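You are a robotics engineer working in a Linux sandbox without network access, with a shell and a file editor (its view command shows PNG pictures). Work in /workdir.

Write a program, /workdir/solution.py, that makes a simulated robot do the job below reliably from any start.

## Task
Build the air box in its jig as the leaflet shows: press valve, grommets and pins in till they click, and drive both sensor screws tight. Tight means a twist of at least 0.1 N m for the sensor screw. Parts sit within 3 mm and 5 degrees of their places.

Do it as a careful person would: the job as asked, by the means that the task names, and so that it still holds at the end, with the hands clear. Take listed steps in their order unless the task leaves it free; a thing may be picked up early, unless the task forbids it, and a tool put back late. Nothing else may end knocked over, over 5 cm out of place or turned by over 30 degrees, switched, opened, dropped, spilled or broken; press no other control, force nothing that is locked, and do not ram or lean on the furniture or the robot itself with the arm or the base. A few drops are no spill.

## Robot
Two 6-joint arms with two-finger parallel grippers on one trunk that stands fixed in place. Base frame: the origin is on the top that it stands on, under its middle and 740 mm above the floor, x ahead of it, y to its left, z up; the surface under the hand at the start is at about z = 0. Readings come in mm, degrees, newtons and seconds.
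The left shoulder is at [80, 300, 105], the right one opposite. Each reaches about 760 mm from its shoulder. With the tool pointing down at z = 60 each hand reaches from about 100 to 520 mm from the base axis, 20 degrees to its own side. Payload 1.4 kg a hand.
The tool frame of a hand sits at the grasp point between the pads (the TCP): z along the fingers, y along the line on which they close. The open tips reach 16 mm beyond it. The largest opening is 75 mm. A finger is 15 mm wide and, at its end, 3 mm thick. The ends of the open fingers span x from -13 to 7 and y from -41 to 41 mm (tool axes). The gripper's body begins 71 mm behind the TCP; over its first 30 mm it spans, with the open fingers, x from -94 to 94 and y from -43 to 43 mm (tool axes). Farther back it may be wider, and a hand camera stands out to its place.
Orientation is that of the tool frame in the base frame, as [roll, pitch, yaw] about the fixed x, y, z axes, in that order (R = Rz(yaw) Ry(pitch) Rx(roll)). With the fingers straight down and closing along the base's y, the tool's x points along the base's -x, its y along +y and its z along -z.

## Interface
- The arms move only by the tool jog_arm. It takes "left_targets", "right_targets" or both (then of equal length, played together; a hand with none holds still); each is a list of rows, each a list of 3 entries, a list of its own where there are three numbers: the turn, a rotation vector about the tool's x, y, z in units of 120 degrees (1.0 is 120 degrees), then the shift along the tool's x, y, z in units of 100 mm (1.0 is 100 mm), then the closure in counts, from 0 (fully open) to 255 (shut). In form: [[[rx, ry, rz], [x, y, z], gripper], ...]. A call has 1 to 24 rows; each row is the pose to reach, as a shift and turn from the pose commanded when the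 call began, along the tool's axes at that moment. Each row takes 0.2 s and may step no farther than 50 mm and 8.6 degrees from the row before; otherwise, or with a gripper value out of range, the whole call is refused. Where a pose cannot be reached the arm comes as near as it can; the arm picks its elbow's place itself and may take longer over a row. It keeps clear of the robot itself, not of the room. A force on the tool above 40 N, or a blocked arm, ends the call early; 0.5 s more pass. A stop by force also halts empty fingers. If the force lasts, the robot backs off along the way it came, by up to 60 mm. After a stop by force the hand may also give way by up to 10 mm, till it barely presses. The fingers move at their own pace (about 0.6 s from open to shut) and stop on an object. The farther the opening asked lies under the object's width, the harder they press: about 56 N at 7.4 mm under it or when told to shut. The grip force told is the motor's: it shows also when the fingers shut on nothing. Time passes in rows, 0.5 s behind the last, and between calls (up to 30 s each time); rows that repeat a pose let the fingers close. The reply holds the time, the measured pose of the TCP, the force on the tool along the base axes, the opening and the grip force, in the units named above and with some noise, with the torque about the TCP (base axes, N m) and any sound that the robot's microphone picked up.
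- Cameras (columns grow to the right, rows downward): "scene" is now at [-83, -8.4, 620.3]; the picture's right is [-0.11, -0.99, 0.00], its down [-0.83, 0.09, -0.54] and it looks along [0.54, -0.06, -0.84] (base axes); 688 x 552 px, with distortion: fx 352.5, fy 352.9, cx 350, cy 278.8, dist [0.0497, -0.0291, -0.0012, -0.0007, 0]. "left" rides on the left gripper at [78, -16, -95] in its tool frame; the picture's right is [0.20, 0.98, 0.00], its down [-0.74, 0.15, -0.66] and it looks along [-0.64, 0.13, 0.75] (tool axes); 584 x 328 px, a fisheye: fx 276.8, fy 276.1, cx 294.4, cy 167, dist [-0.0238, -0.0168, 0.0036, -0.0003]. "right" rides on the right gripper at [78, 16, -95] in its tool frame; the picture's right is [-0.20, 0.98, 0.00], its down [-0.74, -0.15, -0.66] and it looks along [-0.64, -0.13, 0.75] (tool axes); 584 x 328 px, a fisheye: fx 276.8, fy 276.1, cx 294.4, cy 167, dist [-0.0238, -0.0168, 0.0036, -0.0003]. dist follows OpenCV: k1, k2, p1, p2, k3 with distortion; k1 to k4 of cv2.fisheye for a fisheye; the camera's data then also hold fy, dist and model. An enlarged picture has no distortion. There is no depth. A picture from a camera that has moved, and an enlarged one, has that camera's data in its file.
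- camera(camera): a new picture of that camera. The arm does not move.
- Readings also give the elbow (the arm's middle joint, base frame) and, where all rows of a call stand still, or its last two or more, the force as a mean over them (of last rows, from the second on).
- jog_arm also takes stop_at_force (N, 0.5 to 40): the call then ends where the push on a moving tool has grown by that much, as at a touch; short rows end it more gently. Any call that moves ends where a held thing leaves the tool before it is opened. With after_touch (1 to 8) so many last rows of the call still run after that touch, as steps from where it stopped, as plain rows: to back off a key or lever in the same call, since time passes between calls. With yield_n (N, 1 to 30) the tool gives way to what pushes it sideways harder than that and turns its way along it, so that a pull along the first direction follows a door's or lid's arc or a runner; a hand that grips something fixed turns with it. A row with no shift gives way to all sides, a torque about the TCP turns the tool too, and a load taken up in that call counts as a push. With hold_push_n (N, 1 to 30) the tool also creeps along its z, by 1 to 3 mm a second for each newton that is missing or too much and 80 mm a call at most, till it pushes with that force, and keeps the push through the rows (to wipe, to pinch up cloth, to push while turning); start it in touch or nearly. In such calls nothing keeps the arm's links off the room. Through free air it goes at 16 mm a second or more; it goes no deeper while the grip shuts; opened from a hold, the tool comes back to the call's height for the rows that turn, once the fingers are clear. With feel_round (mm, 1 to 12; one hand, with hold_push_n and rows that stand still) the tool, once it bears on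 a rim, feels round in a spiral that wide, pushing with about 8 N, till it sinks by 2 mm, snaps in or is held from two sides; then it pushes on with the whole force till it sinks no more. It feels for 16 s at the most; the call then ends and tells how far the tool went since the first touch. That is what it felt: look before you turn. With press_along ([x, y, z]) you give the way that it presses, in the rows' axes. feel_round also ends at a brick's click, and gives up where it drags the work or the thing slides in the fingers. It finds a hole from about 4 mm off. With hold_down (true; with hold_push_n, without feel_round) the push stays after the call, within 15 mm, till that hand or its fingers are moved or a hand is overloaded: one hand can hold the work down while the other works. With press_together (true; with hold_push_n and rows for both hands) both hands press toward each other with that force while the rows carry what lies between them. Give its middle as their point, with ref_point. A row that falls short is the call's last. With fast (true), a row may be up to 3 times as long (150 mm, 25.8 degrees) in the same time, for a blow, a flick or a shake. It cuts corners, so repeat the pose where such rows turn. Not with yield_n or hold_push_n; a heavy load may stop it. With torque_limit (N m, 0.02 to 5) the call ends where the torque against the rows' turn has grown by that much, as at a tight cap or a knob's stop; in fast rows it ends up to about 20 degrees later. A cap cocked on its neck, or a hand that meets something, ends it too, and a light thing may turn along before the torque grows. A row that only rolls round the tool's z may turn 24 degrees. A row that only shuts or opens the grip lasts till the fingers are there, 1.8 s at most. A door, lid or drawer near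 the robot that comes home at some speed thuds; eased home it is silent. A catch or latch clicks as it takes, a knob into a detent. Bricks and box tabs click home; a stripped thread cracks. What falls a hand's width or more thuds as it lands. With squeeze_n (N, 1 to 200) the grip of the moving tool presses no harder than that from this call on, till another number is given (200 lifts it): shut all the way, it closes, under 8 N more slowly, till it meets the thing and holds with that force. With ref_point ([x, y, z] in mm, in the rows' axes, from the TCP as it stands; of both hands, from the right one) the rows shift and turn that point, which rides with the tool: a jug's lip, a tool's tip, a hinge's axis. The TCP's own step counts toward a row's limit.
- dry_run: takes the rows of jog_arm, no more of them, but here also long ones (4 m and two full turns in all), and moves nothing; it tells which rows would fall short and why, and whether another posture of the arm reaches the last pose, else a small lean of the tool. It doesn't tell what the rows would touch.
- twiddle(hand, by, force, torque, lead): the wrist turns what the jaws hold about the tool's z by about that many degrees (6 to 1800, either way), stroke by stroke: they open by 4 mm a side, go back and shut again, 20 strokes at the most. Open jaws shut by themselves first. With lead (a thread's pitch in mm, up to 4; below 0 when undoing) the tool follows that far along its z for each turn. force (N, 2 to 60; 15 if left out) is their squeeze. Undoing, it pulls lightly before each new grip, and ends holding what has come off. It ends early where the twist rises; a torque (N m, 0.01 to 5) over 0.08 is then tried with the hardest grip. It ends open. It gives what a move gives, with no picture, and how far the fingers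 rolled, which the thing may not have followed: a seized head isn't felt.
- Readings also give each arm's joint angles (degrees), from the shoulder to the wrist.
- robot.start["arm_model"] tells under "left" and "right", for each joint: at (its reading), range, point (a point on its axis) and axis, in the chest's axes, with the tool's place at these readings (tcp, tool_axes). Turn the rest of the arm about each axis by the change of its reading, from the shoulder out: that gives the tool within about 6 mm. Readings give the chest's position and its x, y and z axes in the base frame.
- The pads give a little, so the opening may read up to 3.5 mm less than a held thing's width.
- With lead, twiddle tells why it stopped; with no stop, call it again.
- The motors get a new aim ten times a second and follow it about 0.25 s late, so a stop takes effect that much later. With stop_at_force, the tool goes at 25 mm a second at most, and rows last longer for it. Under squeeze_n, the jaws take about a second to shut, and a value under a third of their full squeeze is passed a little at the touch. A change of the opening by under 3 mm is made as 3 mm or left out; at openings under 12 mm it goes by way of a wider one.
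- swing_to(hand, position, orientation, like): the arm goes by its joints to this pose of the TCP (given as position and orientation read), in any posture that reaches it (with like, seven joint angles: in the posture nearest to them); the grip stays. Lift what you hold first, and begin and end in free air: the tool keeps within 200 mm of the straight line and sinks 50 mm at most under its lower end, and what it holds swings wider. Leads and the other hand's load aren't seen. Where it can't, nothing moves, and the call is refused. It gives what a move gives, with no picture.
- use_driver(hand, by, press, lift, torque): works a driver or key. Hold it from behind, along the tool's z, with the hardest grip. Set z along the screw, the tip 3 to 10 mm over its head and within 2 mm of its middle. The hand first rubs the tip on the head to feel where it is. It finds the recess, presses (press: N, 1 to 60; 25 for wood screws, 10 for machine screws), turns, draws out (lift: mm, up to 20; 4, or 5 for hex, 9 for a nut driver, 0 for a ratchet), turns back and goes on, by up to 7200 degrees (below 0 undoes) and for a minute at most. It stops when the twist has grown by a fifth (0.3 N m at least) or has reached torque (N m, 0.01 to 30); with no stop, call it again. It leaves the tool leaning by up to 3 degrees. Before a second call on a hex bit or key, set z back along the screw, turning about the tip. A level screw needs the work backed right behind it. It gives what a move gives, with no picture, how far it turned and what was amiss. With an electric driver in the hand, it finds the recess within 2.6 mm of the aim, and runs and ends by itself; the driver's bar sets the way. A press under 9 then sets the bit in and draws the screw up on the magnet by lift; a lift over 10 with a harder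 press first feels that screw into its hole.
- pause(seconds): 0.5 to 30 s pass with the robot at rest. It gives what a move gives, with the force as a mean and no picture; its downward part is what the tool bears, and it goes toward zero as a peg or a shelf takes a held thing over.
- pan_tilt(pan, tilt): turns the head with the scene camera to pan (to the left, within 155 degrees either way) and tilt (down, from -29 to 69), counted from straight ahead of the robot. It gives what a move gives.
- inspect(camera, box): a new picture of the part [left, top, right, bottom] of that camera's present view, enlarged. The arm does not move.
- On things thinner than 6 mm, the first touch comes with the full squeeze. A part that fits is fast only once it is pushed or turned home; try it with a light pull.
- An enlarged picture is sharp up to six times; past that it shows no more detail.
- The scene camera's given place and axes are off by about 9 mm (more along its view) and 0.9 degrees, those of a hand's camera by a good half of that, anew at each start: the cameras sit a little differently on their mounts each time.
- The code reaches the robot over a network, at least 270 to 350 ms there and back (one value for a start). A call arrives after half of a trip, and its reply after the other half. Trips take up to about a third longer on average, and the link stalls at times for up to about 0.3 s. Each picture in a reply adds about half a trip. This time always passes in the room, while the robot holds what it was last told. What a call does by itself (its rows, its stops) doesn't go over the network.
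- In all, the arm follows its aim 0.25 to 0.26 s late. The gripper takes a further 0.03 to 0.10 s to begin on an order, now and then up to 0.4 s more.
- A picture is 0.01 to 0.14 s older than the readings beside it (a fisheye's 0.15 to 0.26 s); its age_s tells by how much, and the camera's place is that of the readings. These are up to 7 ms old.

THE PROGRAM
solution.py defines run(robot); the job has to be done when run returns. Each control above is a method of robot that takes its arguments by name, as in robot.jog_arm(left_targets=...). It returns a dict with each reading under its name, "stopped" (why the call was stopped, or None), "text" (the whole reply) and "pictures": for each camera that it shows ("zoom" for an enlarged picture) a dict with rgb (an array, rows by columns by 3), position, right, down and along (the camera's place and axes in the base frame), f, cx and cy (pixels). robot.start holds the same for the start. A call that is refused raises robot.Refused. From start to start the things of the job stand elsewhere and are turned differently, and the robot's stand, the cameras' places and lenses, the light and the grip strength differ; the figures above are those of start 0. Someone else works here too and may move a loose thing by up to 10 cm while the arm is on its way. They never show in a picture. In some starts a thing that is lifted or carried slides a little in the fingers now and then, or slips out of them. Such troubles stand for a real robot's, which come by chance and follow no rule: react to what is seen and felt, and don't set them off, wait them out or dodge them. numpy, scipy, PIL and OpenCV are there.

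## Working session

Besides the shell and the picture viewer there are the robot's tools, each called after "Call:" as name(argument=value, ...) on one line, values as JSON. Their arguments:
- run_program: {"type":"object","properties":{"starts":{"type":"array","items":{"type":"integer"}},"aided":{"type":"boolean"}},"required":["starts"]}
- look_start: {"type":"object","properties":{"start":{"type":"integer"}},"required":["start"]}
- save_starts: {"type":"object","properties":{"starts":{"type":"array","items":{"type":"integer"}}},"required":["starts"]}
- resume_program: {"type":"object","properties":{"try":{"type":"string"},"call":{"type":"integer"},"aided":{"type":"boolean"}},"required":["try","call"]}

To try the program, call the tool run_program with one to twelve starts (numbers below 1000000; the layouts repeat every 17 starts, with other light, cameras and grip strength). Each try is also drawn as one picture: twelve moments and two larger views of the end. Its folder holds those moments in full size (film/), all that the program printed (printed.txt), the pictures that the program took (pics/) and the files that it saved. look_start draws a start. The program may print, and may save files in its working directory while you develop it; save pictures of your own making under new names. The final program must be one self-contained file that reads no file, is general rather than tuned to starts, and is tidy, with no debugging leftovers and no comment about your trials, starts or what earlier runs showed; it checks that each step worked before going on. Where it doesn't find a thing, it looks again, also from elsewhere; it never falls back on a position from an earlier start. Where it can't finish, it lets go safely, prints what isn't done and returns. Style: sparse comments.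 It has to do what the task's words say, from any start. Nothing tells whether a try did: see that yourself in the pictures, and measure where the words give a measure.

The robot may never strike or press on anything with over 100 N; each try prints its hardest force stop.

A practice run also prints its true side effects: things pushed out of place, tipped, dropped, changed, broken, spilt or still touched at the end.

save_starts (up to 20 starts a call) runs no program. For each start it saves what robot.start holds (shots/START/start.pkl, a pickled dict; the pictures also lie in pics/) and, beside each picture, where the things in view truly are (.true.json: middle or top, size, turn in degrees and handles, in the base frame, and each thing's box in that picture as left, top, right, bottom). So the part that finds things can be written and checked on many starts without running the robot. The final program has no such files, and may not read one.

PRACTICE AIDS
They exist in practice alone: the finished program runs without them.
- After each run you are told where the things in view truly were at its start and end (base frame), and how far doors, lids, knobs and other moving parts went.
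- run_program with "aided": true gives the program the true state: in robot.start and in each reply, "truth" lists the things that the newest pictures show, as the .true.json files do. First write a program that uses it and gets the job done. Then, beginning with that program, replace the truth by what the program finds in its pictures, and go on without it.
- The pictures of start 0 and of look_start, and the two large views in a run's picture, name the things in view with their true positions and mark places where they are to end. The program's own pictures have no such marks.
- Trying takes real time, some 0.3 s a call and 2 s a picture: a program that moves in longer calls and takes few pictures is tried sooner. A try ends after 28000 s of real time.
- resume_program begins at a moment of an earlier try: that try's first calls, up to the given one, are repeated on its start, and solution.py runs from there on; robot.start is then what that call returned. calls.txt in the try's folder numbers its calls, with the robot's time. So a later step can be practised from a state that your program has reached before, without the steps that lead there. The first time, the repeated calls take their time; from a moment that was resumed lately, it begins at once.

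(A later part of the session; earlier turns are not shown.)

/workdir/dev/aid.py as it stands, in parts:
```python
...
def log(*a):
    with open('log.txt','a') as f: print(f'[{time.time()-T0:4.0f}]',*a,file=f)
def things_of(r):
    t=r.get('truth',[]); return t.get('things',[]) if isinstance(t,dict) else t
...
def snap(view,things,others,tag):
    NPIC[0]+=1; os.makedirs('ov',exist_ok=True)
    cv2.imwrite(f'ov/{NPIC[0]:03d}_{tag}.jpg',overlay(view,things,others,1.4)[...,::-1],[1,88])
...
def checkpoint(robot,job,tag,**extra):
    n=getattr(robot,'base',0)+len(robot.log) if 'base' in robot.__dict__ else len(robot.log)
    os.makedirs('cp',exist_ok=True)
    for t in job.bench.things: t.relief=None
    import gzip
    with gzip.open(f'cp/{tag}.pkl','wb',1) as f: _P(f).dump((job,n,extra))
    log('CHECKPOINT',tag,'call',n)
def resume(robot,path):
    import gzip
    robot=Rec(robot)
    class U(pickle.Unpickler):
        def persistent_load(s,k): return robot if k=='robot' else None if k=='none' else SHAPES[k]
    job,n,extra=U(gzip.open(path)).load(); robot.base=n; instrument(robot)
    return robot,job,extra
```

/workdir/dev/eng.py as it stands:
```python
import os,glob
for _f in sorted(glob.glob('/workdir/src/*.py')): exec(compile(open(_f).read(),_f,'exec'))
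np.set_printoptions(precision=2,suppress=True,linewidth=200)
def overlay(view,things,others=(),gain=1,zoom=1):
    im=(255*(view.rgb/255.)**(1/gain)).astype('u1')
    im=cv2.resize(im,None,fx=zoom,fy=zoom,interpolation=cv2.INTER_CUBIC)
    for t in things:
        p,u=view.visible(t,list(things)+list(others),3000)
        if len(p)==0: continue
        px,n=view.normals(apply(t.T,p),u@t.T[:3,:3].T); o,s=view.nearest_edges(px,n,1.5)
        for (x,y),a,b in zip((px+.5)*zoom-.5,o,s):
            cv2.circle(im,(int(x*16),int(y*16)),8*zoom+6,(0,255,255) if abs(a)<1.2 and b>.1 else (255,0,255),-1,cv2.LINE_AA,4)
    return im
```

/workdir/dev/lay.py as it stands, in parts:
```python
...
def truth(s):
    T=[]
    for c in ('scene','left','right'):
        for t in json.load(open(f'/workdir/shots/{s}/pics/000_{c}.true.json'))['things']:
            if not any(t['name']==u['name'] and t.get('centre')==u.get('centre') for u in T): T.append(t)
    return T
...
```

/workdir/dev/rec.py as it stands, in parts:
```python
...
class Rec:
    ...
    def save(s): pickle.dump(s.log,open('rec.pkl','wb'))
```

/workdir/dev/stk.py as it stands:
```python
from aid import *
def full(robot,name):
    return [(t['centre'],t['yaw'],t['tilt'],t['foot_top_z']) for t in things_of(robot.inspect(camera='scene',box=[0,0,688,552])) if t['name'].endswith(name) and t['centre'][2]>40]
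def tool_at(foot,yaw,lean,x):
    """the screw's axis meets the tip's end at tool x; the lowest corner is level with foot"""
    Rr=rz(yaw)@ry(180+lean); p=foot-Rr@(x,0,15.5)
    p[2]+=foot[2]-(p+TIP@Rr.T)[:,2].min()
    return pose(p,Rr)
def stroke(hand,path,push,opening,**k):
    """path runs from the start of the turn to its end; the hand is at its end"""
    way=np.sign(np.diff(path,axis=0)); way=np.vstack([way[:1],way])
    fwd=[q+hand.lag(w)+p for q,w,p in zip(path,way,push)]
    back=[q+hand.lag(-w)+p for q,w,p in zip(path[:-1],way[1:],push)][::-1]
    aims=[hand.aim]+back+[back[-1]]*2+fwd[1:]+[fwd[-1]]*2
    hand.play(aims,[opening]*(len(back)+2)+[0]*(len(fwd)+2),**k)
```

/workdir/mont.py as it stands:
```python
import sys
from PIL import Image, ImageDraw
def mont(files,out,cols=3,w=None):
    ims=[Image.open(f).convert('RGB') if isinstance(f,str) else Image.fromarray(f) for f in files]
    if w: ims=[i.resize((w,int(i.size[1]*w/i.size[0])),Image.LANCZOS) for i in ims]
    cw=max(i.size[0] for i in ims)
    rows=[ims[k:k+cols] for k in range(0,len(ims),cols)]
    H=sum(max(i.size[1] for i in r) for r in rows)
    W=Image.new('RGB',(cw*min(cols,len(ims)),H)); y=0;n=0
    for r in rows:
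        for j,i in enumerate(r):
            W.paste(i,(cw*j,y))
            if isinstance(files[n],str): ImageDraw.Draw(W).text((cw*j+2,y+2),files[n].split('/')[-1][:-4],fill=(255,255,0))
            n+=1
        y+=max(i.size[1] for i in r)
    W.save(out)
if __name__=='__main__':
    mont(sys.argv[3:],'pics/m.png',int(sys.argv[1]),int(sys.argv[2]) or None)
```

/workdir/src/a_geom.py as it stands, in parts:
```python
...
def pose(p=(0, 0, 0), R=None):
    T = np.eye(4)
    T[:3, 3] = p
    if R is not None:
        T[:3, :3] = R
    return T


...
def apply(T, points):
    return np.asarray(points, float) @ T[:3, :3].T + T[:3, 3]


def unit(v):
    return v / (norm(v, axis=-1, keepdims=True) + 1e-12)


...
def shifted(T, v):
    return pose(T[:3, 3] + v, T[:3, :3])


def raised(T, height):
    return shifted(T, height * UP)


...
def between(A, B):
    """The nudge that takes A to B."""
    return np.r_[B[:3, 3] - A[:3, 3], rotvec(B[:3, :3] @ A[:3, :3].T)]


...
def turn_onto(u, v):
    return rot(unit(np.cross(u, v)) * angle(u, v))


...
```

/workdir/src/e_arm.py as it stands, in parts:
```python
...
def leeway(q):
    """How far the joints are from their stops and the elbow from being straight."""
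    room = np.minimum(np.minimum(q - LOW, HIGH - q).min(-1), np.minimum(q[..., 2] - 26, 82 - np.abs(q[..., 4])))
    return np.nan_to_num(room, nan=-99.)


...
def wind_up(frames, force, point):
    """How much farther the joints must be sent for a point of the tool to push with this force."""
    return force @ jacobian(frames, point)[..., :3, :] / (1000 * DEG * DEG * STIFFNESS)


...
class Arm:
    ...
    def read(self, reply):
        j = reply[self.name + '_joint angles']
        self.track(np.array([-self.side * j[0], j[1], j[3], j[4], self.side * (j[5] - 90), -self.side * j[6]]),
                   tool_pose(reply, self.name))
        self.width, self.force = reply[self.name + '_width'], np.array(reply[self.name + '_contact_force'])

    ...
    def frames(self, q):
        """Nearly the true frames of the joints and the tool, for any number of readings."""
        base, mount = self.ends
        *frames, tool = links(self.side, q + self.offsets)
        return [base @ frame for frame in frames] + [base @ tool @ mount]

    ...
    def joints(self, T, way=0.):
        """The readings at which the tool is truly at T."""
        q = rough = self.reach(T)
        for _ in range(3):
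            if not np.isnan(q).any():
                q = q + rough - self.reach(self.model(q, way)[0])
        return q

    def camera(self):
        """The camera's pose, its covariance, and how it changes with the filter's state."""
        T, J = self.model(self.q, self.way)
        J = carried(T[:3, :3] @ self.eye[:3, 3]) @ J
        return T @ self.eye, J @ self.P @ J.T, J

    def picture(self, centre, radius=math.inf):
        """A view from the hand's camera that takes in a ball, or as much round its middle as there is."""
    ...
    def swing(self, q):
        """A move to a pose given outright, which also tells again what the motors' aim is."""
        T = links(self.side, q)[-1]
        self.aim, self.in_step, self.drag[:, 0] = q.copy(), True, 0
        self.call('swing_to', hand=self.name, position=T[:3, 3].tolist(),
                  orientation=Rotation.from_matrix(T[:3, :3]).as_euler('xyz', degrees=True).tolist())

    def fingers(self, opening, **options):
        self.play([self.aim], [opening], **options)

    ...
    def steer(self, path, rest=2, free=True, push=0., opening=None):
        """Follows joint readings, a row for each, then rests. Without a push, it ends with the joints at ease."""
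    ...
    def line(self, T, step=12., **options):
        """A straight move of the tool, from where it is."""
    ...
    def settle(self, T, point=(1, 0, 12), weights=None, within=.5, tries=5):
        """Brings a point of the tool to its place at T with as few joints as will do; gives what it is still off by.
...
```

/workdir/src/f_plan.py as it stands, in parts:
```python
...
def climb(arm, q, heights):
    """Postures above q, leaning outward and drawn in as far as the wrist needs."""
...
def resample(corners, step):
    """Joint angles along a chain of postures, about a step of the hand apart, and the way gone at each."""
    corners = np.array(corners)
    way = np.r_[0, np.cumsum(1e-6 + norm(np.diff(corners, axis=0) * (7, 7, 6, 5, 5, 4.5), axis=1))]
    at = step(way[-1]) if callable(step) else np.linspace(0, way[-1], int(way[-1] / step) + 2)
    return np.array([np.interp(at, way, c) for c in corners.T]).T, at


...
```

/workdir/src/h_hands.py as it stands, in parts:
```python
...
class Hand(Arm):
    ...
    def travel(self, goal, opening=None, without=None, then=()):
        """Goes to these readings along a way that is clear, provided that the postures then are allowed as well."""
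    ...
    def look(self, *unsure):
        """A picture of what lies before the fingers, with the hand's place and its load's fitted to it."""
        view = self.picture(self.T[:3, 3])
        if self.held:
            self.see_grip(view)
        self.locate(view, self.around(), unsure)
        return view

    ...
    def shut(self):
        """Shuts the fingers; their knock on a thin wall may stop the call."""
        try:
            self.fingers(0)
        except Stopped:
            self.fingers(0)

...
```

Call:
resume_program(try="025_start53", call=342, aided=true)

```text
start 53: the program ran to its end; ended at 922 s after 98 calls; force stops 0; side effects: ab screw is still touched; picture: runs/027_start53/film.png
truly, at the start (base frame, mm): compact housing middle [482.0, 95.0, 35.0], turned -90.0 degrees; panel filter middle [515.0, -200.0, 29.0], turned 173.0 degrees; compact cover middle [495.0, -563.0, 39.0], turned 176.0 degrees; plug-in sensor middle [255.0, -156.0, 36.0], turned 83.0 degrees; drain valve middle [351.0, -34.0, 9.0], turned -47.0 degrees; mount grommet middle [85.0, 87.0, 11.0], turned -66.0 degrees; mount grommet middle [85.0, -2.0, 11.0], turned 173.0 degrees; mount grommet middle [118.0, -54.0, 11.0], turned -170.0 degrees; locking pin middle [164.0, -137.0, 8.0], turned -137.0 degrees; locking pin middle [228.0, 25.0, 8.0], turned 67.0 degrees; locking pin middle [222.0, -58.0, 8.0], turned 67.0 degrees; locking pin middle [326.0, -192.0, 20.0], turned 152.0 degrees; sensor screw middle [380.0, -196.0, 16.0], turned -28.0 degrees; sensor screw middle [189.0, -327.0, 4.0], turned -174.0 degrees; stubby screwdriver middle [296.0, -555.0, 66.0], turned -87.0 degrees; notebook middle [700.0, 300.0, 7.0], turned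 -81.0 degrees
truly, at the end (base frame, mm): compact housing middle [482.0, 95.0, 35.0], turned -90.0 degrees; panel filter middle [515.0, -199.0, 29.0], turned 173.0 degrees; compact cover middle [335.0, -200.0, 64.0], turned -90.0 degrees; plug-in sensor middle [329.0, -171.0, 89.0], turned -93.0 degrees; drain valve middle [351.0, -34.0, 9.0], turned -47.0 degrees; mount grommet middle [85.0, 87.0, 11.0], turned -66.0 degrees; mount grommet middle [85.0, -2.0, 11.0], turned 173.0 degrees; mount grommet middle [118.0, -54.0, 11.0], turned -170.0 degrees; locking pin middle [164.0, -137.0, 8.0], turned -137.0 degrees; locking pin middle [228.0, 25.0, 8.0], turned 67.0 degrees; locking pin middle [222.0, -58.0, 8.0], turned 67.0 degrees; locking pin middle [167.0, -64.0, 8.0], turned -180.0 degrees; sensor screw middle [335.0, -195.0, 88.0], turned -109.0 degrees; sensor screw middle [189.0, -327.0, 4.0], turned -174.0 degrees; leaflet middle [737.0, -125.0, 133.0], turned -87.0 degrees
```

```bash
cd /workdir; cut -c1-240 runs/027_start53/log.txt | grep -v settle | sed -E 's/ +/ /g'
```

```text
[ 21] lean 8 -1 [ 2.67 -3.39 0.78 -0.39 -1.13 0.76] 8.8
[ 24] [ 1.79 -4.24 0.43 -1.08 -2.11 2.47] F [2.8 1.2 5. ] M [0.08, 0.12, 0.25] w 8.8 -92.0
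[ 27] [ 1.61 -4.79 0.51 -1.74 -2.29 2.99] F [2.5 0.2 5.3] M [0.04, 0.07, 0.26] w 8.8 -93.0
[ 30] [ 1.23 -5.11 0.55 -2.06 -2.49 3.33] F [1.8 0.3 5.5] M [0.09, 0.11, 0.33] w 8.8 -94.0
[ 33] [ 1.02 -5.47 0.8 -2.28 -1.9 3.06] F [ 1.6 -0.4 5.5] M [0.08, 0.1, 0.31] w 8.8 -95.0
[ 36] [ 0.51 -5.85 0.58 -2.06 -1.64 2.12] F [ 2.8 -0.3 5.9] M [-0.07, 0.14, 0.24] w 9.2 -95.0
[ 40] [-0.37 -6.18 0.5 -1.93 -1.87 2.75] F [ 1.3 -0.7 4.7] M [0.03, 0.15, 0.23] w 9.2 -96.0
[ 56] lean 8 -1 [ 3.86 -5.66 0.41 -1.37 -1.15 0.01] 8.8
[ 59] [ 3.15 -6.56 0.18 -1.98 -2.33 2.21] F [ 3.1 -0.5 6.2] M [0.02, 0.17, 0.27] w 8.8 -97.0
[ 62] [ 2.4 -6.9 0.09 -2.54 -2.39 2.52] F [ 2.9 -0.4 5.9] M [0.0, 0.15, 0.26] w 8.8 -97.0
[ 66] [ 1.56 -7.42 0.52 -2.89 -2.64 2.5 ] F [ 2.9 -2. 7.3] M [0.01, 0.05, 0.33] w 8.2 -98.0
[ 69] [ 0.9 -7.8 0.31 -3.06 -2.12 2.69] F [ 2.3 -0.7 5.4] M [0.04, 0.12, 0.26] w 8.2 -98.0
[ 71] TEXT ['stopped in row 1 (right hand): the held thing left the tool; the commanded pose is now the measured one']
[ 89] lean 8 -1 [ 0.19 0.12 1.22 -0.02 -0.22 0.02] 8.8
[ 92] [ 0.12 -0.37 1.27 -0.59 -1.62 2.02] F [ 4.5 -0.4 1.2] M [0.04, 0.07, 0.1] w 9.2 -99.0
[ 95] [ 0.3 -0.67 1.31 -1.1 -1.96 2.8 ] F [ 5.1 -0.1 3.3] M [0.04, 0.01, 0.24] w 8.8 -99.0
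[ 98] [ 0.15 -0.55 1.25 -1.25 -2.11 3.52] F [ 5. -0.3 2.3] M [0.02, 0.05, 0.3] w 8.8 -100.0
[ 101] [ 0.15 -1.08 1.3 -1.42 -2.31 3.42] F [4.3 0.3 2.9] M [0.04, 0.04, 0.28] w 8.8 -101.0
[ 103] [ 0.16 -1.19 1.29 -1.42 -1.75 3.14] F [ 4. -0.3 3.8] M [0.02, 0.13, 0.26] w 8.8 -102.0
[ 106] [-0.06 -1.39 1.3 -1.23 -1.56 2.58] F [4.3 0.3 3.3] M [0.0, 0.08, 0.23] w 9.2 -102.0
[ 119] lean 8 -1 [-0.48 0.22 1.91 0.3 -0.25 -0.13] 9.2
[ 121] [-0.16 0.03 1.53 -0.1 -1.18 2.2 ] F [5.8 0.8 2.3] M [0.04, 0.0, 0.1] w 9.2 -103.0
[ 125] [ 0.52 -0.04 1.37 -0.7 -0.94 2.29] F [ 4.2 -0.5 1.9] M [0.07, 0.0, 0.12] w 8.8 -103.0
[ 128] [ 0.27 0.04 1.38 -0.78 -1.59 2.63] F [4.6 1.5 3.4] M [-0.09, 0.08, 0.28] w 8.8 -103.0
[ 131] [ 0.36 -0.27 1.45 -0.95 -1.5 3.2 ] F [4.4 0.7 2.1] M [0.02, 0.03, 0.34] w 8.8 -104.0
[ 133] [ 0.15 -0.76 1.47 -0.76 -1.97 3.12] F [5. 0.7 2.9] M [-0.08, 0.05, 0.27] w 9.2 -105.0
[ 136] [-0.26 -0.63 1.37 -0.75 -1.43 2.58] F [ 4.2 -0.6 2.3] M [0.02, 0.14, 0.15] w 8.8 -106.0
[ 146] lean 8 -1 [ 0.6 -0.45 1.63 -0. -0.3 0.11] 9.2
[ 149] [ 0.5 -0.67 1.47 -0.43 -1.1 2.25] F [4.8 0.3 2.6] M [0.06, 0.09, 0.17] w 9.2 -106.0
[ 152] [ 0.45 -0.59 1.64 -0.9 -1.02 2.22] F [ 4.1 -0.1 2.9] M [0.05, 0.04, 0.13] w 9.2 -106.0
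[ 155] [ 0.08 -0.38 1.68 -0.95 -1.6 2.46] F [4.5 0.3 2.8] M [0.01, 0.07, 0.22] w 8.8 -106.0
[ 157] [ 0. -0.38 1.69 -0.92 -1.66 3.3 ] F [ 3.9 -0.2 2.7] M [0.02, 0.07, 0.29] w 8.8 -107.0
[ 160] [-0.04 -0.8 1.52 -0.79 -1.67 3.24] F [ 4.8 -0.6 2.5] M [-0.09, 0.09, 0.27] w 8.8 -108.0
[ 163] [-0.12 -0.98 1.5 -0.64 -1.31 2.91] F [4.7 0.3 1.7] M [0.04, -0.01, 0.28] w 9.2 -109.0
```

```bash
cd /workdir; python3 - <<'E'
import sys; sys.path.insert(0,'dev')
from lay import *
for s in (2,8,0): print([t for t in truth(s) if 'driver' in t['name'] or 'screw' in t['name']][-2:])
E
cat > dev/sol_x5.py <<'E'
import sys; sys.path.insert(0,'/workdir/dev')
from stk import *
import traceback
def run(robot):
    robot,job,ex=resume(robot,'/workdir/runs/025_start53/cp/s40.pkl'); b=job.bench; hand=ex['hand']; part=ex['part']
    try:
        hand.fingers(18); hand.steer(climb(hand,hand.q,[10,20,35])[1:])
        d=b.one('driver'); c=np.array([296,-555,95.])
        for yaw,lean in ((0,-45),(-60,-45)):
            R=rz(yaw)@ry(180+lean); T=pose(c+(0,0,25)-R@(0,0,50),R)
            try: hand.travel(hand.joints(T),OPEN)
            except Setback as e: log(e); continue
            v=hand.look(); v=hand.picture(c-(0,0,10),50); snap(v,[d],[],'drv')
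        checkpoint(robot,job,'a',hand=hand,part=part)
    except Exception as e: log(traceback.format_exc()[-900:])
    robot.save()
E
cp dev/sol_x5.py solution.py
```

```text
[{'name': 'sensor screw', 'centre': [189.0, -327.0, 4.0], 'size': [11.0, 11.0, 18.0], 'yaw': -174.0, 'tilt': 78, 'foot_top_z': [-4.0, 13.0], 'box': [461, 293, 468, 301]}, {'name': 'stubby screwdriver', 'centre': [296.0, -555.0, 66.0], 'size': [95.0, 36.0, 33.0], 'yaw': -87.0, 'tilt': 84, 'foot_top_z': [17.0, 115.0], 'handles': [[295.0, -551.0, 92.0]], 'box': [542, 202, 569, 227]}]
[{'name': 'sensor screw', 'centre': [314.0, -130.0, 4.0], 'size': [11.0, 11.0, 18.0], 'yaw': -79.0, 'tilt': 78, 'foot_top_z': [-4.0, 13.0], 'box': [438, 281, 445, 289]}, {'name': 'stubby screwdriver', 'centre': [296.0, -304.0, 66.0], 'size': [95.0, 36.0, 33.0], 'yaw': -92.0, 'tilt': 84, 'foot_top_z': [17.0, 115.0], 'handles': [[296.0, -301.0, 92.0]], 'box': [535, 268, 565, 294]}]
[{'name': 'sensor screw', 'centre': [460.0, -265.0, 4.0], 'size': [11.0, 11.0, 18.0], 'yaw': 12.0, 'tilt': 78, 'foot_top_z': [-4.0, 13.0], 'box': [425, 216, 433, 221]}, {'name': 'stubby screwdriver', 'centre': [296.0, -455.0, 66.0], 'size': [95.0, 36.0, 33.0], 'yaw': -87.0, 'tilt': 84, 'foot_top_z': [17.0, 115.0], 'handles': [[295.0, -451.0, 92.0]]}]
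```

Call:
resume_program(try="025_start53", call=342, aided=true)

```text
start 53: the program ran to its end; ended at 823 s after 11 calls; force stops 0; side effects: none; picture: runs/028_start53/film.png
truly, at the start (base frame, mm): compact housing middle [482.0, 95.0, 35.0], turned -90.0 degrees; panel filter middle [515.0, -200.0, 29.0], turned 173.0 degrees; compact cover middle [495.0, -563.0, 39.0], turned 176.0 degrees; plug-in sensor middle [255.0, -156.0, 36.0], turned 83.0 degrees; drain valve middle [351.0, -34.0, 9.0], turned -47.0 degrees; mount grommet middle [85.0, 87.0, 11.0], turned -66.0 degrees; mount grommet middle [85.0, -2.0, 11.0], turned 173.0 degrees; mount grommet middle [118.0, -54.0, 11.0], turned -170.0 degrees; locking pin middle [164.0, -137.0, 8.0], turned -137.0 degrees; locking pin middle [228.0, 25.0, 8.0], turned 67.0 degrees; locking pin middle [222.0, -58.0, 8.0], turned 67.0 degrees; locking pin middle [326.0, -192.0, 20.0], turned 152.0 degrees; sensor screw middle [380.0, -196.0, 16.0], turned -28.0 degrees; sensor screw middle [189.0, -327.0, 4.0], turned -174.0 degrees; stubby screwdriver middle [296.0, -555.0, 66.0], turned -87.0 degrees; notebook middle [700.0, 300.0, 7.0], turned -81.0 degrees
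truly, at the end (base frame, mm): compact housing middle [482.0, 95.0, 35.0], turned -90.0 degrees; panel filter middle [515.0, -199.0, 29.0], turned 173.0 degrees; compact cover middle [335.0, -200.0, 63.0], turned -90.0 degrees; plug-in sensor middle [328.0, -171.0, 89.0], turned -92.0 degrees; drain valve middle [351.0, -34.0, 9.0], turned -47.0 degrees; mount grommet middle [85.0, 87.0, 11.0], turned -66.0 degrees; mount grommet middle [85.0, -2.0, 11.0], turned 173.0 degrees; mount grommet middle [118.0, -54.0, 11.0], turned -170.0 degrees; locking pin middle [164.0, -137.0, 8.0], turned -137.0 degrees; locking pin middle [228.0, 25.0, 8.0], turned 67.0 degrees; locking pin middle [222.0, -58.0, 8.0], turned 67.0 degrees; locking pin middle [167.0, -64.0, 8.0], turned -180.0 degrees; sensor screw middle [335.0, -195.0, 88.0], turned -91.0 degrees; sensor screw middle [189.0, -327.0, 4.0], turned -174.0 degrees; stubby screwdriver middle [296.0, -555.0, 66.0], turned -87.0 degrees
```

```bash
cd /workdir; cut -c1-240 runs/028_start53/log.txt | sed -E 's/ +/ /g'; python3 mont.py 4 400 runs/028_start53/ov/*
```

```text
[ 13] locate r d [ 0.25 -0.61 0.26 -0.06 -0.14 0. ] [('sta', 0.93), ('fil', 0.74)]
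[ 19] locate r d [-0.08 -0.05 0.09 0.01 0.01 -0.01] [('sta', 0.86)]
[ 21] CHECKPOINT a call 353
```

View /workdir/pics/m.png

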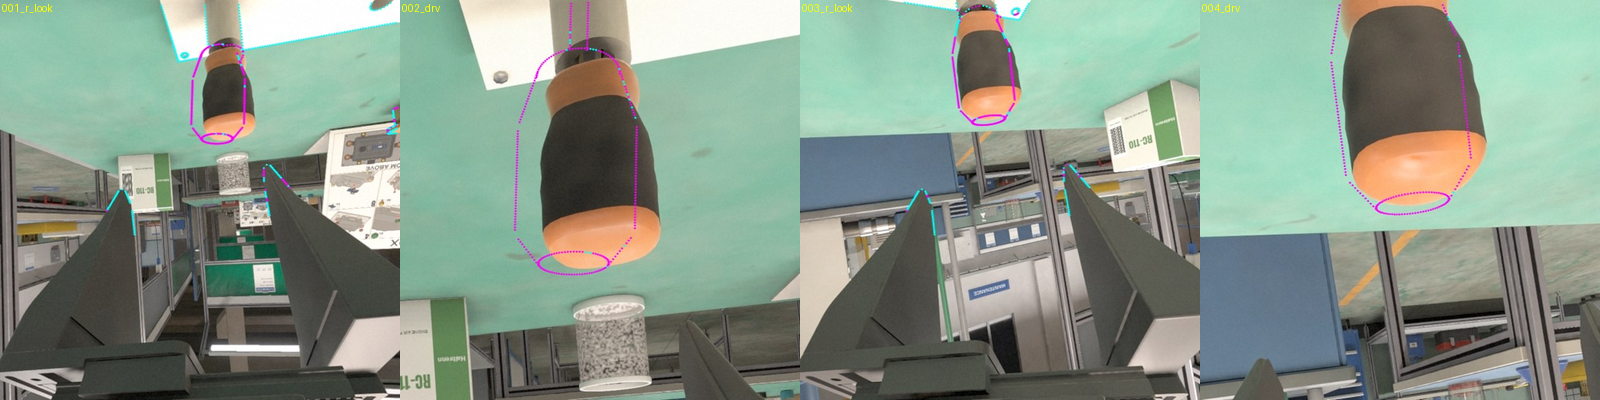

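```bash
cd /workdir; cat > dev/sol_x5.py <<'E'
import sys; sys.path.insert(0,'/workdir/dev')
from stk import *
import traceback
def run(robot):
    robot,job,ex=resume(robot,'/workdir/runs/025_start53/cp/s40.pkl'); b=job.bench; hand=ex['hand']; part=ex['part']
    def drv():
        for cam in ('scene','right'):
            r=robot.camera(camera=cam)
            for t in things_of(r):
                if 'driver' in t['name']: return t
    try:
        hand.fingers(18); hand.steer(climb(hand,hand.q,[10,20,35])[1:])
        d=b.one('driver'); b.things.remove(d)
        u=unit(np.array([-1,4.,26])*(1,.68,1)); u=unit(np.array([-.005,.105,1])); c=np.array([295.5,-553,82.])
        R=turn_onto(UP,u)@rz(180-47)@ry(180); T=pose(c,R)
        if leeway(hand.joints(raised(T,55)))<2: R=turn_onto(UP,u)@rz(-47)@ry(180); T=pose(c,R)
        log(hand.joints(T),hand.joints(raised(T,55)))
        hand.travel(hand.joints(raised(T,55)),60); hand.look(); hand.line(raised(T,20)); hand.settle(raised(T,20),tries=2); hand.line(T); hand.settle(T,tries=2,within=1); hand.shut(); log('w',hand.width,drv())
        hand.line(shifted(hand.T,u*55)); t=drv(); log(t,hand.T)
        foot=apply(b.one('cover').T,(*SCREW_HOLES[1],72.5))
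        Tt=pose(foot+(0,0,62+14),rz(20)@ry(180)); log(hand.joints(Tt))
        q=hand.joints(Tt); mid=(hand.q+q)/2
        hand.steer(resample([hand.q,climb(hand,hand.q,[40])[1],climb(hand,q,[30])[1],q],20)[0][1:]); hand.settle(Tt,tries=2)
        v=hand.look(); t=drv(); log(t,hand.T)
        checkpoint(robot,job,'a',hand=hand,part=part)
        robot.inspect(camera='scene',box=[330,210,470,330]); robot.inspect(camera='right',box=[200,50,400,250])
    except Exception as e: log(traceback.format_exc()[-900:])
    robot.save()
E
cp dev/sol_x5.py solution.py
```

```text
(no output)
```

Call:
resume_program(try="025_start53", call=342, aided=true)

```text
start 53: the program ran to its end; ended at 845 s after 24 calls; force stops 0; side effects: ab driver is still touched; picture: runs/029_start53/film.png
truly, at the start (base frame, mm): compact housing middle [482.0, 95.0, 35.0], turned -90.0 degrees; panel filter middle [515.0, -200.0, 29.0], turned 173.0 degrees; compact cover middle [495.0, -563.0, 39.0], turned 176.0 degrees; plug-in sensor middle [255.0, -156.0, 36.0], turned 83.0 degrees; drain valve middle [351.0, -34.0, 9.0], turned -47.0 degrees; mount grommet middle [85.0, 87.0, 11.0], turned -66.0 degrees; mount grommet middle [85.0, -2.0, 11.0], turned 173.0 degrees; mount grommet middle [118.0, -54.0, 11.0], turned -170.0 degrees; locking pin middle [164.0, -137.0, 8.0], turned -137.0 degrees; locking pin middle [228.0, 25.0, 8.0], turned 67.0 degrees; locking pin middle [222.0, -58.0, 8.0], turned 67.0 degrees; locking pin middle [326.0, -192.0, 20.0], turned 152.0 degrees; sensor screw middle [380.0, -196.0, 16.0], turned -28.0 degrees; sensor screw middle [189.0, -327.0, 4.0], turned -174.0 degrees; stubby screwdriver middle [296.0, -555.0, 66.0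], turned -87.0 degrees; notebook middle [700.0, 300.0, 7.0], turned -81.0 degrees
truly, at the end (base frame, mm): compact housing middle [482.0, 95.0, 35.0], turned -90.0 degrees; panel filter middle [515.0, -199.0, 29.0], turned 173.0 degrees; compact cover middle [335.0, -200.0, 63.0], turned -90.0 degrees; plug-in sensor middle [328.0, -171.0, 89.0], turned -92.0 degrees; drain valve middle [351.0, -34.0, 9.0], turned -47.0 degrees; mount grommet middle [85.0, 87.0, 11.0], turned -66.0 degrees; mount grommet middle [85.0, -2.0, 11.0], turned 173.0 degrees; mount grommet middle [118.0, -54.0, 11.0], turned -170.0 degrees; locking pin middle [164.0, -137.0, 8.0], turned -137.0 degrees; locking pin middle [228.0, 25.0, 8.0], turned 67.0 degrees; locking pin middle [222.0, -58.0, 8.0], turned 67.0 degrees; locking pin middle [167.0, -64.0, 8.0], turned -180.0 degrees; sensor screw middle [335.0, -195.0, 88.0], turned -91.0 degrees; sensor screw middle [189.0, -327.0, 4.0], turned -174.0 degrees; stubby screwdriver middle [340.0, -193.0, 154.0], turned 57.0 degrees; leaflet middle [737.0, -125.0, 133.0], turned -87.0 degrees
```

```bash
cd /workdir; cut -c1-240 runs/029_start53/log.txt | sed -E 's/ +/ /g'; python3 mont.py 3 500 $(ls runs/029_start53/pics/*zoom.png | tail -3)
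```

```text
[ 6] [-44.69 21.81 87.51 66.11 -5.68 -1.44] [-44.61 21.94 74.8 78.69 -5.68 -1.37]
[ 12] locate r d [-0.66 0.54 -0.33 0.02 0.07 0.05] [('sta', 0.64)]
[ 16] settle 2.89
[ 20] settle 2.8
[ 22] w 34.3 {'name': 'stubby screwdriver', 'centre': [295.0, -555.0, 66.0], 'size': [95.0, 36.0, 33.0], 'yaw': -73.0, 'tilt': 85, 'foot_top_z': [17.0, 115.0], 'handles': [[294.0, -552.0, 92.0]]}
[ 27] {'name': 'stubby screwdriver', 'centre': [292.0, -550.0, 114.0], 'size': [95.0, 36.0, 33.0], 'yaw': -83.0, 'tilt': 85, 'foot_top_z': [65.0, 163.0], 'handles': [[292.0, -548.0, 140.0]]} [[ -0.69 0.73 -0.01 291.44]
 [ 0.72 0.68 -0.1 -548.06]
 [ -0.06 -0.08 -1. 130.65]
 [ 0. 0. 0. 1. ]]
[ 27] [21.38 15.87 75.48 88.59 -0.6 -2.17]
[ 41] settle 6.85
[ 42] locate r d [-0.75 -0.22 -0.34 0.07 -0.02 0.04] [('jig', 0.79), ('rac', 0.97), ('hou', 0.8), ('cov', 0.69)]
[ 44] {'name': 'stubby screwdriver', 'centre': [340.0, -193.0, 154.0], 'size': [95.0, 36.0, 33.0], 'yaw': 58.0, 'tilt': 90, 'foot_top_z': [106.0, 202.0], 'handles': [[339.0, -194.0, 179.0]]} [[ -0.94 -0.34 0.02 340.15]
 [ -0.34 0.94 0.01 -193.2 ]
 [ -0.02 0. -1. 170.02]
 [ 0. 0. 0. 1. ]]
[ 44] CHECKPOINT a call 364
```

View /workdir/pics/m.png

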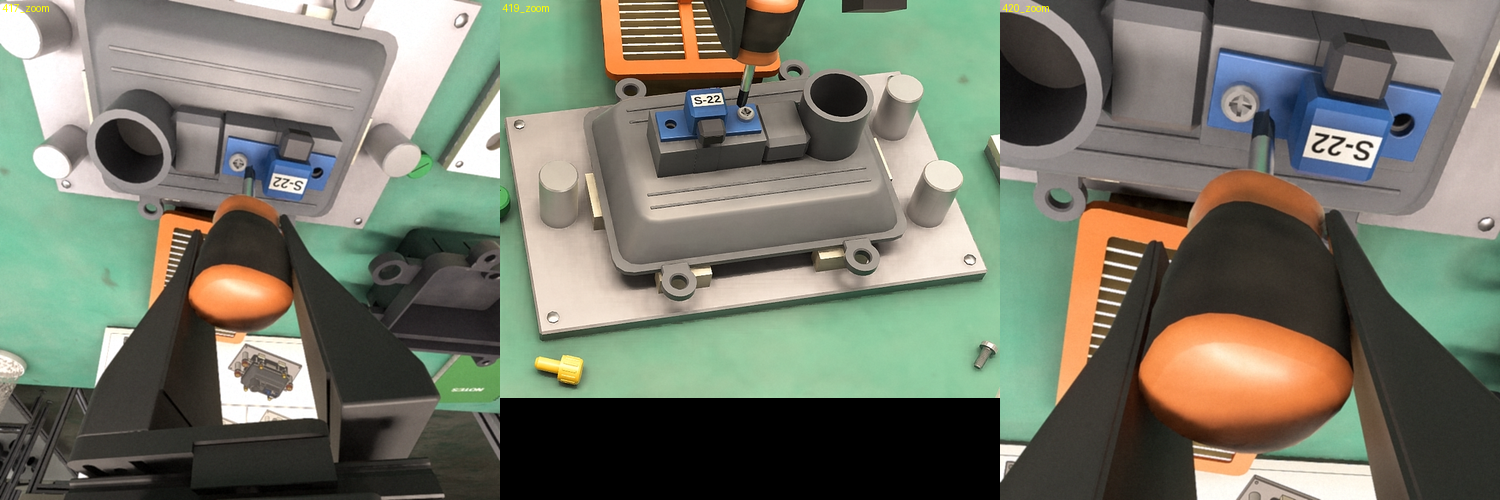

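```bash
cd /workdir; python3 - <<'E'
s=open('dev/sol_x5.py').read()
a=s.index("        Tt=pose(foot+(0,0,62+14)"); b=s.index("    except Exception")
s=s[:a]+"""        Tt=pose(foot+(0,0,62+14),rz(20)@ry(180))
        q=hand.joints(Tt)
        hand.steer(resample([hand.q,climb(hand,hand.q,[40])[1],climb(hand,q,[30])[1],q],20)[0][1:])
        Tt=pose(foot+(0,0,68),rz(-10)@ry(180)); hand.line(Tt); hand.look(); log(hand.settle(Tt,tries=4),hand.q,drv())
        for by,tq in ((-90,0),(360,.05),(360,.1),(360,.15),(360,.2),(360,.3),(360,.4),(360,.6),(360,1.)):
            r=robot.use_driver(hand='right',by=by,press=12,lift=4,**(dict(torque=tq) if tq else {})); hand.read(r)
            log(by,tq,[l for l in r['text'].splitlines() if not l.startswith(('left_','right_','time_s','chest','head','truth','left joints','right joints'))],r['right_moment'],full(robot,'screw'),between(Tt,hand.T))
            hand.swing(hand.q); hand.line(raised(hand.T,4)); hand.line(Tt); hand.settle(Tt,tries=3)
"""+s[b:]
open('dev/sol_x5.py','w').write(s)
E
cp dev/sol_x5.py solution.py
```

```text
(no output)
```

Call:
resume_program(try="025_start53", call=342, aided=true)

```text
start 53: the program ran to its end; ended at 1229 s after 95 calls; force stops 0; side effects: ab driver is still touched; picture: runs/030_start53/film.png
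truly, at the start (base frame, mm): compact housing middle [482.0, 95.0, 35.0], turned -90.0 degrees; panel filter middle [515.0, -200.0, 29.0], turned 173.0 degrees; compact cover middle [495.0, -563.0, 39.0], turned 176.0 degrees; plug-in sensor middle [255.0, -156.0, 36.0], turned 83.0 degrees; drain valve middle [351.0, -34.0, 9.0], turned -47.0 degrees; mount grommet middle [85.0, 87.0, 11.0], turned -66.0 degrees; mount grommet middle [85.0, -2.0, 11.0], turned 173.0 degrees; mount grommet middle [118.0, -54.0, 11.0], turned -170.0 degrees; locking pin middle [164.0, -137.0, 8.0], turned -137.0 degrees; locking pin middle [228.0, 25.0, 8.0], turned 67.0 degrees; locking pin middle [222.0, -58.0, 8.0], turned 67.0 degrees; locking pin middle [326.0, -192.0, 20.0], turned 152.0 degrees; sensor screw middle [380.0, -196.0, 16.0], turned -28.0 degrees; sensor screw middle [189.0, -327.0, 4.0], turned -174.0 degrees; stubby screwdriver middle [296.0, -555.0, 66.0], turned -87.0 degrees; notebook middle [700.0, 300.0, 7.0], turned -81.0 degrees
truly, at the end (base frame, mm): compact housing middle [482.0, 95.0, 35.0], turned -90.0 degrees; panel filter middle [515.0, -199.0, 29.0], turned 173.0 degrees; compact cover middle [335.0, -200.0, 63.0], turned -90.0 degrees; plug-in sensor middle [328.0, -171.0, 89.0], turned -92.0 degrees; drain valve middle [351.0, -34.0, 9.0], turned -47.0 degrees; mount grommet middle [85.0, 87.0, 11.0], turned -66.0 degrees; mount grommet middle [85.0, -2.0, 11.0], turned 173.0 degrees; mount grommet middle [118.0, -54.0, 11.0], turned -170.0 degrees; locking pin middle [164.0, -137.0, 8.0], turned -137.0 degrees; locking pin middle [228.0, 25.0, 8.0], turned 67.0 degrees; locking pin middle [222.0, -58.0, 8.0], turned 67.0 degrees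; locking pin middle [167.0, -64.0, 8.0], turned -180.0 degrees; sensor screw middle [335.0, -195.0, 88.0], turned -91.0 degrees; sensor screw middle [189.0, -327.0, 4.0], turned -174.0 degrees; stubby screwdriver middle [327.0, -196.0, 150.0], turned -138.0 degrees; leaflet middle [737.0, -125.0, 133.0], turned -87.0 degrees
```

```bash
cd /workdir; tail -n +10 runs/030_start53/log.txt | cut -c1-520  | sed -E 's/ +/ /g'
```

```text
[ 37] locate r d [ 0.38 -0.21 -0.19 0.06 -0.22 -0.14] [('jig', 0.81), ('sta', 0.94), ('hou', 0.79), ('fil', 0.45), ('cov', 0.67)]
[ 46] settle 1.62
[ 47] 1.615585219439707 [17.68 14.39 79.15 86.84 -0.08 24.24] {'name': 'stubby screwdriver', 'centre': [326.0, -193.0, 150.0], 'size': [95.0, 36.0, 33.0], 'yaw': 153.0, 'tilt': 92, 'foot_top_z': [102.0, 199.0], 'handles': [[327.0, -193.0, 176.0]]}
[ 92] -90 0 ['turned: -37.0', 'stopped: the bit has slid off the head'] [0.08, -0.07, -0.05] [([335.0, -195.0, 88.0], -91.0, 0, [79.0, 97.0])] [ 6.24 2.85 -22.72 -24.75 -4.17 100.95]
[ 102] settle 0.3
[ 134] 360 0.05 ['turned: 9.0', 'stopped: the twist has grown'] [0.03, 0.0, -0.04] [([335.0, -195.0, 88.0], -91.0, 0, [79.0, 97.0])] [ 24.8 -24.18 -17.74 0.97 -0.31 -21.63]
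[ 144] settle 2.57
[ 184] 360 0.1 ['turned: 11.0', 'stopped: the twist has grown'] [-0.02, 0.05, -0.08] [([335.0, -195.0, 88.0], -91.0, 0, [79.0, 97.0])] [-31.88 0.94 -40.37 5.39 -12.11 -43.26]
[ 195] settle 1.04
[ 244] 360 0.15 ['turned: 37.0', 'stopped: the bit has left its recess'] [-0.02, 0.0, -0.07] [([335.0, -195.0, 88.0], -91.0, 0, [79.0, 97.0])] [ 6.85 -28.24 -19.18 0.42 3.86 -48.26]
[ 254] settle 1.31
[ 287] 360 0.2 ['turned: 0.0', 'stopped: the bit has slid off the head'] [0.0, -0.09, 0.0] [([335.0, -195.0, 88.0], -91.0, 0, [79.0, 97.0])] [-16.42 -4.12 -36.6 -11.9 7.38 79.92]
[ 300] settle 3.24
[ 349] 360 0.3 ['turned: 26.0', 'stopped: the bit has left its recess'] [-0.01, -0.05, -0.05] [([335.0, -195.0, 88.0], -91.0, 0, [79.0, 97.0])] [ 9.88 -24.36 -18.54 0.28 1.57 -31.02]
[ 361] settle 1.93
[ 393] 360 0.4 ['turned: 54.0', 'stopped: the bit has left its recess'] [-0.01, -0.03, -0.06] [([335.0, -195.0, 88.0], -91.0, 0, [79.0, 97.0])] [ -3.63 -10.18 -12.57 2.91 -8.04 35.27]
[ 406] settle 0.8
[ 426] 360 0.6 ['turned: 54.0', 'stopped: the bit has left its recess'] [0.02, 0.02, -0.06] [([335.0, -195.0, 88.0], -91.0, 0, [79.0, 97.0])] [ -5.12 -10.17 -12.65 2.99 -8.4 33.3 ]
[ 438] settle 3.3
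[ 460] 360 1.0 ['turned: 54.0', 'stopped: the bit has left its recess'] [0.03, -0.03, -0.06] [([335.0, -195.0, 88.0], -91.0, 0, [79.0, 97.0])] [-0.43 -8.23 -8.49 3.1 -8.77 33.62]
[ 474] settle 0.51
```

```bash
cd /workdir; python3 - <<'E'
s=open('dev/sol_x5.py').read()
a=s.index("        for by,tq in"); b=s.index("    except Exception")
s=s[:a]+"""        def tip():
            t=drv(); return np.array(t['centre'])+47.5*(rz(t['yaw'])@ry(t['tilt']))[:,0]
        for rep in range(2):
            Tt=pose(foot+(0,0,68),rz(60)@ry(180)); hand.line(Tt); hand.look()
            for _ in range(2):
                hand.settle(Tt,point=(0,0,62),tries=3); p=tip(); log('tip',p); Tt=shifted(hand.T,np.array([335,-195,100.])-p)
            hand.settle(Tt,point=(0,0,62),tries=3); log('tip',tip()); robot.inspect(camera='right',box=[230,50,370,190])
            ax=pose((*tip()[:2],0)); T0=raised(hand.T,-6)
            for a in range(0,-161,-8):
                T=ax@pose(R=rz(a))@inv(ax)@T0; q=hand.joints(T)
                hand.steer([q],rest=1,free=False,push=wind_up(hand.frames(q),-16*UP,ax[:3,3]+97*UP))
                log(a,between(T,hand.T),hand.force,robot.last['right_moment'],full(robot,'screw')[0][1])
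            hand.line(raised(hand.T,8))
"""+s[b:]
open('dev/sol_x5.py','w').write(s)
E
cp dev/sol_x5.py solution.py
```

```text
(no output)
```

Call:
resume_program(try="025_start53", call=342, aided=true)

```text
start 53: the program ran to its end; ended at 987 s after 144 calls; force stops 0; side effects: ab driver is still touched; picture: runs/031_start53/film.png
truly, at the start (base frame, mm): compact housing middle [482.0, 95.0, 35.0], turned -90.0 degrees; panel filter middle [515.0, -200.0, 29.0], turned 173.0 degrees; compact cover middle [495.0, -563.0, 39.0], turned 176.0 degrees; plug-in sensor middle [255.0, -156.0, 36.0], turned 83.0 degrees; drain valve middle [351.0, -34.0, 9.0], turned -47.0 degrees; mount grommet middle [85.0, 87.0, 11.0], turned -66.0 degrees; mount grommet middle [85.0, -2.0, 11.0], turned 173.0 degrees; mount grommet middle [118.0, -54.0, 11.0], turned -170.0 degrees; locking pin middle [164.0, -137.0, 8.0], turned -137.0 degrees; locking pin middle [228.0, 25.0, 8.0], turned 67.0 degrees; locking pin middle [222.0, -58.0, 8.0], turned 67.0 degrees; locking pin middle [326.0, -192.0, 20.0], turned 152.0 degrees; sensor screw middle [380.0, -196.0, 16.0], turned -28.0 degrees; sensor screw middle [189.0, -327.0, 4.0], turned -174.0 degrees; stubby screwdriver middle [296.0, -555.0, 66.0], turned -87.0 degrees; notebook middle [700.0, 300.0, 7.0], turned -81.0 degrees
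truly, at the end (base frame, mm): compact housing middle [482.0, 95.0, 35.0], turned -90.0 degrees; panel filter middle [515.0, -199.0, 29.0], turned 173.0 degrees; compact cover middle [335.0, -200.0, 63.0], turned -90.0 degrees; plug-in sensor middle [328.0, -171.0, 89.0], turned -92.0 degrees; drain valve middle [351.0, -34.0, 9.0], turned -47.0 degrees; mount grommet middle [85.0, 87.0, 11.0], turned -66.0 degrees; mount grommet middle [85.0, -2.0, 11.0], turned 173.0 degrees; mount grommet middle [118.0, -54.0, 11.0], turned -170.0 degrees; locking pin middle [164.0, -137.0, 8.0], turned -137.0 degrees; locking pin middle [228.0, 25.0, 8.0], turned 67.0 degrees; locking pin middle [222.0, -58.0, 8.0], turned 67.0 degrees; locking pin middle [167.0, -64.0, 8.0], turned -180.0 degrees; sensor screw middle [335.0, -195.0, 88.0], turned -91.0 degrees; sensor screw middle [189.0, -327.0, 4.0], turned -174.0 degrees; stubby screwdriver middle [325.0, -203.0, 144.0], turned 176.0 degrees; leaflet middle [737.0, -125.0, 133.0], turned -87.0 degrees
```

```bash
cd /workdir; tail -n +10 runs/031_start53/log.txt | grep -v -E "settle|locate" | cut -c1-220  | sed -E 's/ +/ /g'
```

```text
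[ 44] 1.4405007866895327 [17.39 14.1 79.53 86.34 -0.43 23.89] {'name': 'stubby screwdriver', 'centre': [333.0, -196.0, 149.0], 'size': [95.0, 36.0, 33.0], 'yaw': 104.0, 'tilt': 91, 'foot_top_z': [101.0, 197.0], 'handle
[ 56] tip [ 337.76 -192.34 100.51]
[ 63] tip [ 331. -196. 101.5]
[ 71] tip [ 335. -196. 100.5]
[ 76] 0 [-0.36 5.65 -2.73 1.73 0.57 -0.17] [ 3.9 1.6 16.1] [-0.13, 0.19, 0.05] -91.0
[ 81] -8 [ 0.47 5.54 -2.86 0.4 0.46 0.45] [-4.5 1.2 11.8] [0.12, 0.15, 0.03] -91.0
[ 84] -16 [ 0.13 4.23 -2.36 0.27 -0.15 0.46] [-4.5 0.4 8. ] [0.08, 0.17, 0.04] -91.0
[ 88] -24 [ 1.07 3.75 -2.79 -0.27 0.21 0.32] [-3.8 -0.4 11.8] [0.17, 0.15, 0.04] -91.0
[ 91] -32 [ 0.65 3. -2.22 0.78 0.22 0.44] [-1.8 -0.7 6.1] [-0.11, 0.09, 0.08] -91.0
[ 95] -40 [ 0.75 2.11 -2.6 -0.69 -0.24 0.39] [-5.8 -0.7 7.5] [0.15, 0.07, 0.08] -91.0
[ 99] -48 [ 0.63 1.4 -2.46 0.45 0.19 0.45] [-2.7 -1.3 5.8] [-0.06, 0.04, 0.06] -91.0
[ 103] -56 [ 0.64 0.36 -2.16 -0.78 -0.05 0.26] [0.6 1.1 8.2] [0.14, 0.1, 0.03] -91.0
[ 106] -64 [-0.48 -0.21 -2.91 -0.02 0.31 0.04] [ 5.6 0.5 15.8] [0.0, 0.06, 0.05] -91.0
[ 110] -72 [-0.12 -0.59 -2.7 -0.16 0.51 0.55] [ 3. -0.6 12. ] [0.03, 0.03, 0.07] -91.0
[ 113] -80 [-0.94 -1.67 -2.79 -0.11 0.57 0.44] [ 4. 0.3 15.8] [0.01, 0.14, 0.05] -91.0
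[ 117] -88 [-1.69 -2.6 -2.79 0.03 0.53 0.55] [ 2.4 -0.1 14.9] [0.04, 0.05, 0.05] -91.0
[ 121] -96 [-2.74 -3.06 -2.79 -0.62 0.61 0.17] [ 3.6 1.3 15.4] [0.16, 0.01, 0.08] -91.0
[ 124] -104 [-2.3 -2.87 -2.88 -0.73 1.08 0.37] [ 2.3 0.3 14.3] [0.0, 0.07, 0.06] -91.0
[ 127] -112 [-3.92 -3.18 -3.04 -0.57 1.13 0.58] [ 1.8 -1. 15.5] [-0.03, 0.02, 0.05] -91.0
[ 131] -120 [-4.83 -3.42 -2.94 -0.6 1.16 0.63] [ 1.8 -1.4 14.7] [0.02, 0.02, 0.09] -91.0
[ 134] -128 [-5.57 -3.34 -2.94 -0.73 1.37 0.59] [ 2.6 -1.2 15.1] [0.01, 0.0, 0.1] -91.0
[ 138] -136 [-6.78 -2.29 -2.91 -0.85 1.44 0.83] [ 2.1 -0.8 15.8] [-0.01, -0.04, 0.07] -91.0
[ 142] -144 [-7.72 -3.02 -3.08 -0.4 1.38 0.49] [ 1.2 -0.2 14.8] [0.04, -0.04, 0.05] -91.0
[ 145] -152 [-8.35 -2.73 -2.85 -0.26 1.65 0.62] [ 1.6 -0.8 14.2] [0.0, -0.07, 0.08] -91.0
[ 148] -160 [-9.06 -2.43 -2.95 0.05 1.92 0.39] [ 1.3 -2.1 15.4] [0.03, -0.06, 0.05] -91.0
[ 167] tip [ 332.41 -195.72 100.51]
[ 174] tip [ 335.51 -196.65 101.51]
[ 181] tip [ 334.55 -193.62 100.51]
[ 186] 0 [-0.21 0.81 -2.61 0.05 0.53 -0.18] [ 1.5 2.2 14.6] [-0.04, 0.19, 0.03] -91.0
[ 189] -8 [ 0.65 0.9 -3. -0.04 0.73 0.51] [-5.3 -0.8 10. ] [0.06, 0.1, 0.03] -91.0
[ 192] -16 [ 0.73 0.19 -3.25 -0.18 0.52 0.69] [-4.2 -0.8 9.4] [0.0, 0.16, 0.03] -91.0
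[ 196] -24 [ 1.12 -0.47 -2.98 -0.44 0.64 0.66] [-4.4 -0.6 10. ] [0.02, 0.09, 0.05] -91.0
[ 200] -32 [ 0.59 -1.22 -2.63 -0.19 0.24 0.42] [ 0.3 -0.4 10.6] [-0.09, 0.11, 0.06] -91.0
[ 204] -40 [ 0.41 -2.15 -3.03 -0.17 0.13 0.63] [-3.7 -2.4 10.4] [-0.06, 0.04, 0.04] -91.0
[ 208] -48 [ 0.34 -2.43 -3.02 -0.45 0.07 0.84] [-5.1 -2.5 10. ] [0.04, 0.04, 0.1] -91.0
[ 211] -56 [ 0.39 -3.45 -3.06 -0.53 0.23 0.81] [-4.9 -2.3 7.4] [-0.04, 0.03, 0.09] -91.0
[ 215] -64 [ 0.43 -4.68 -2.7 -0.71 0.45 0.57] [-0.8 -0.8 7.8] [-0.02, 0.03, 0.06] -91.0
[ 218] -72 [-0.38 -4.83 -3.04 -0.87 0.42 0.63] [ 4.5 1.2 13.9] [0.0, 0.02, 0.12] -91.0
[ 222] -80 [-0.15 -5.65 -3.25 -1.19 0.78 0.5 ] [ 4.1 0.2 14.5] [0.04, 0.02, 0.05] -91.0
[ 226] -88 [-1.39 -6.11 -3.26 -1.32 0.72 0.79] [ 3.2 0.4 15.8] [0.01, 0.06, 0.09] -91.0
[ 229] -96 [-2.39 -6.53 -3.14 -1.54 0.58 0.68] [ 3.1 0.9 16.6] [0.04, 0.04, 0.03] -91.0
[ 232] -104 [-1.93 -7.06 -3.32 -1.69 0.92 0.78] [ 2.4 1.3 14.5] [0.04, 0.07, 0.1] -91.0
[ 235] -112 [-3.42 -7.35 -3.23 -1.76 0.99 0.88] [ 2.9 1. 15.7] [0.02, 0.04, 0.06] -91.0
[ 238] -120 [-4.3 -7.82 -3.18 -1.8 1.02 0.69] [ 2.8 0.5 16.4] [0.04, 0.04, 0.08] -91.0
[ 242] -128 [-5.62 -7.04 -3.26 -2.02 1.07 1.16] [ 2.3 0. 17. ] [0.04, -0.01, 0.11] -91.0
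[ 246] -136 [-6.09 -7.6 -3.14 -1.75 1.34 0.93] [ 1.9 0.3 16.5] [0.04, -0.01, 0.06] -91.0
[ 249] -144 [-6.5 -7. -2.98 -1.97 1.57 0.75] [ 3.5 -1.2 15.3] [-0.03, 0.08, 0.07] -91.0
[ 252] -152 [-7.8 -7.04 -3.2 -1.9 1.59 0.68] [ 1.1 -0.8 14.9] [0.01, -0.03, 0.07] -91.0
[ 255] -160 [-8.67 -6.98 -3.31 -1.57 1.7 0.9 ] [ 1.6 -1.5 16.5] [0.0, -0.09, 0.06] -91.0
```

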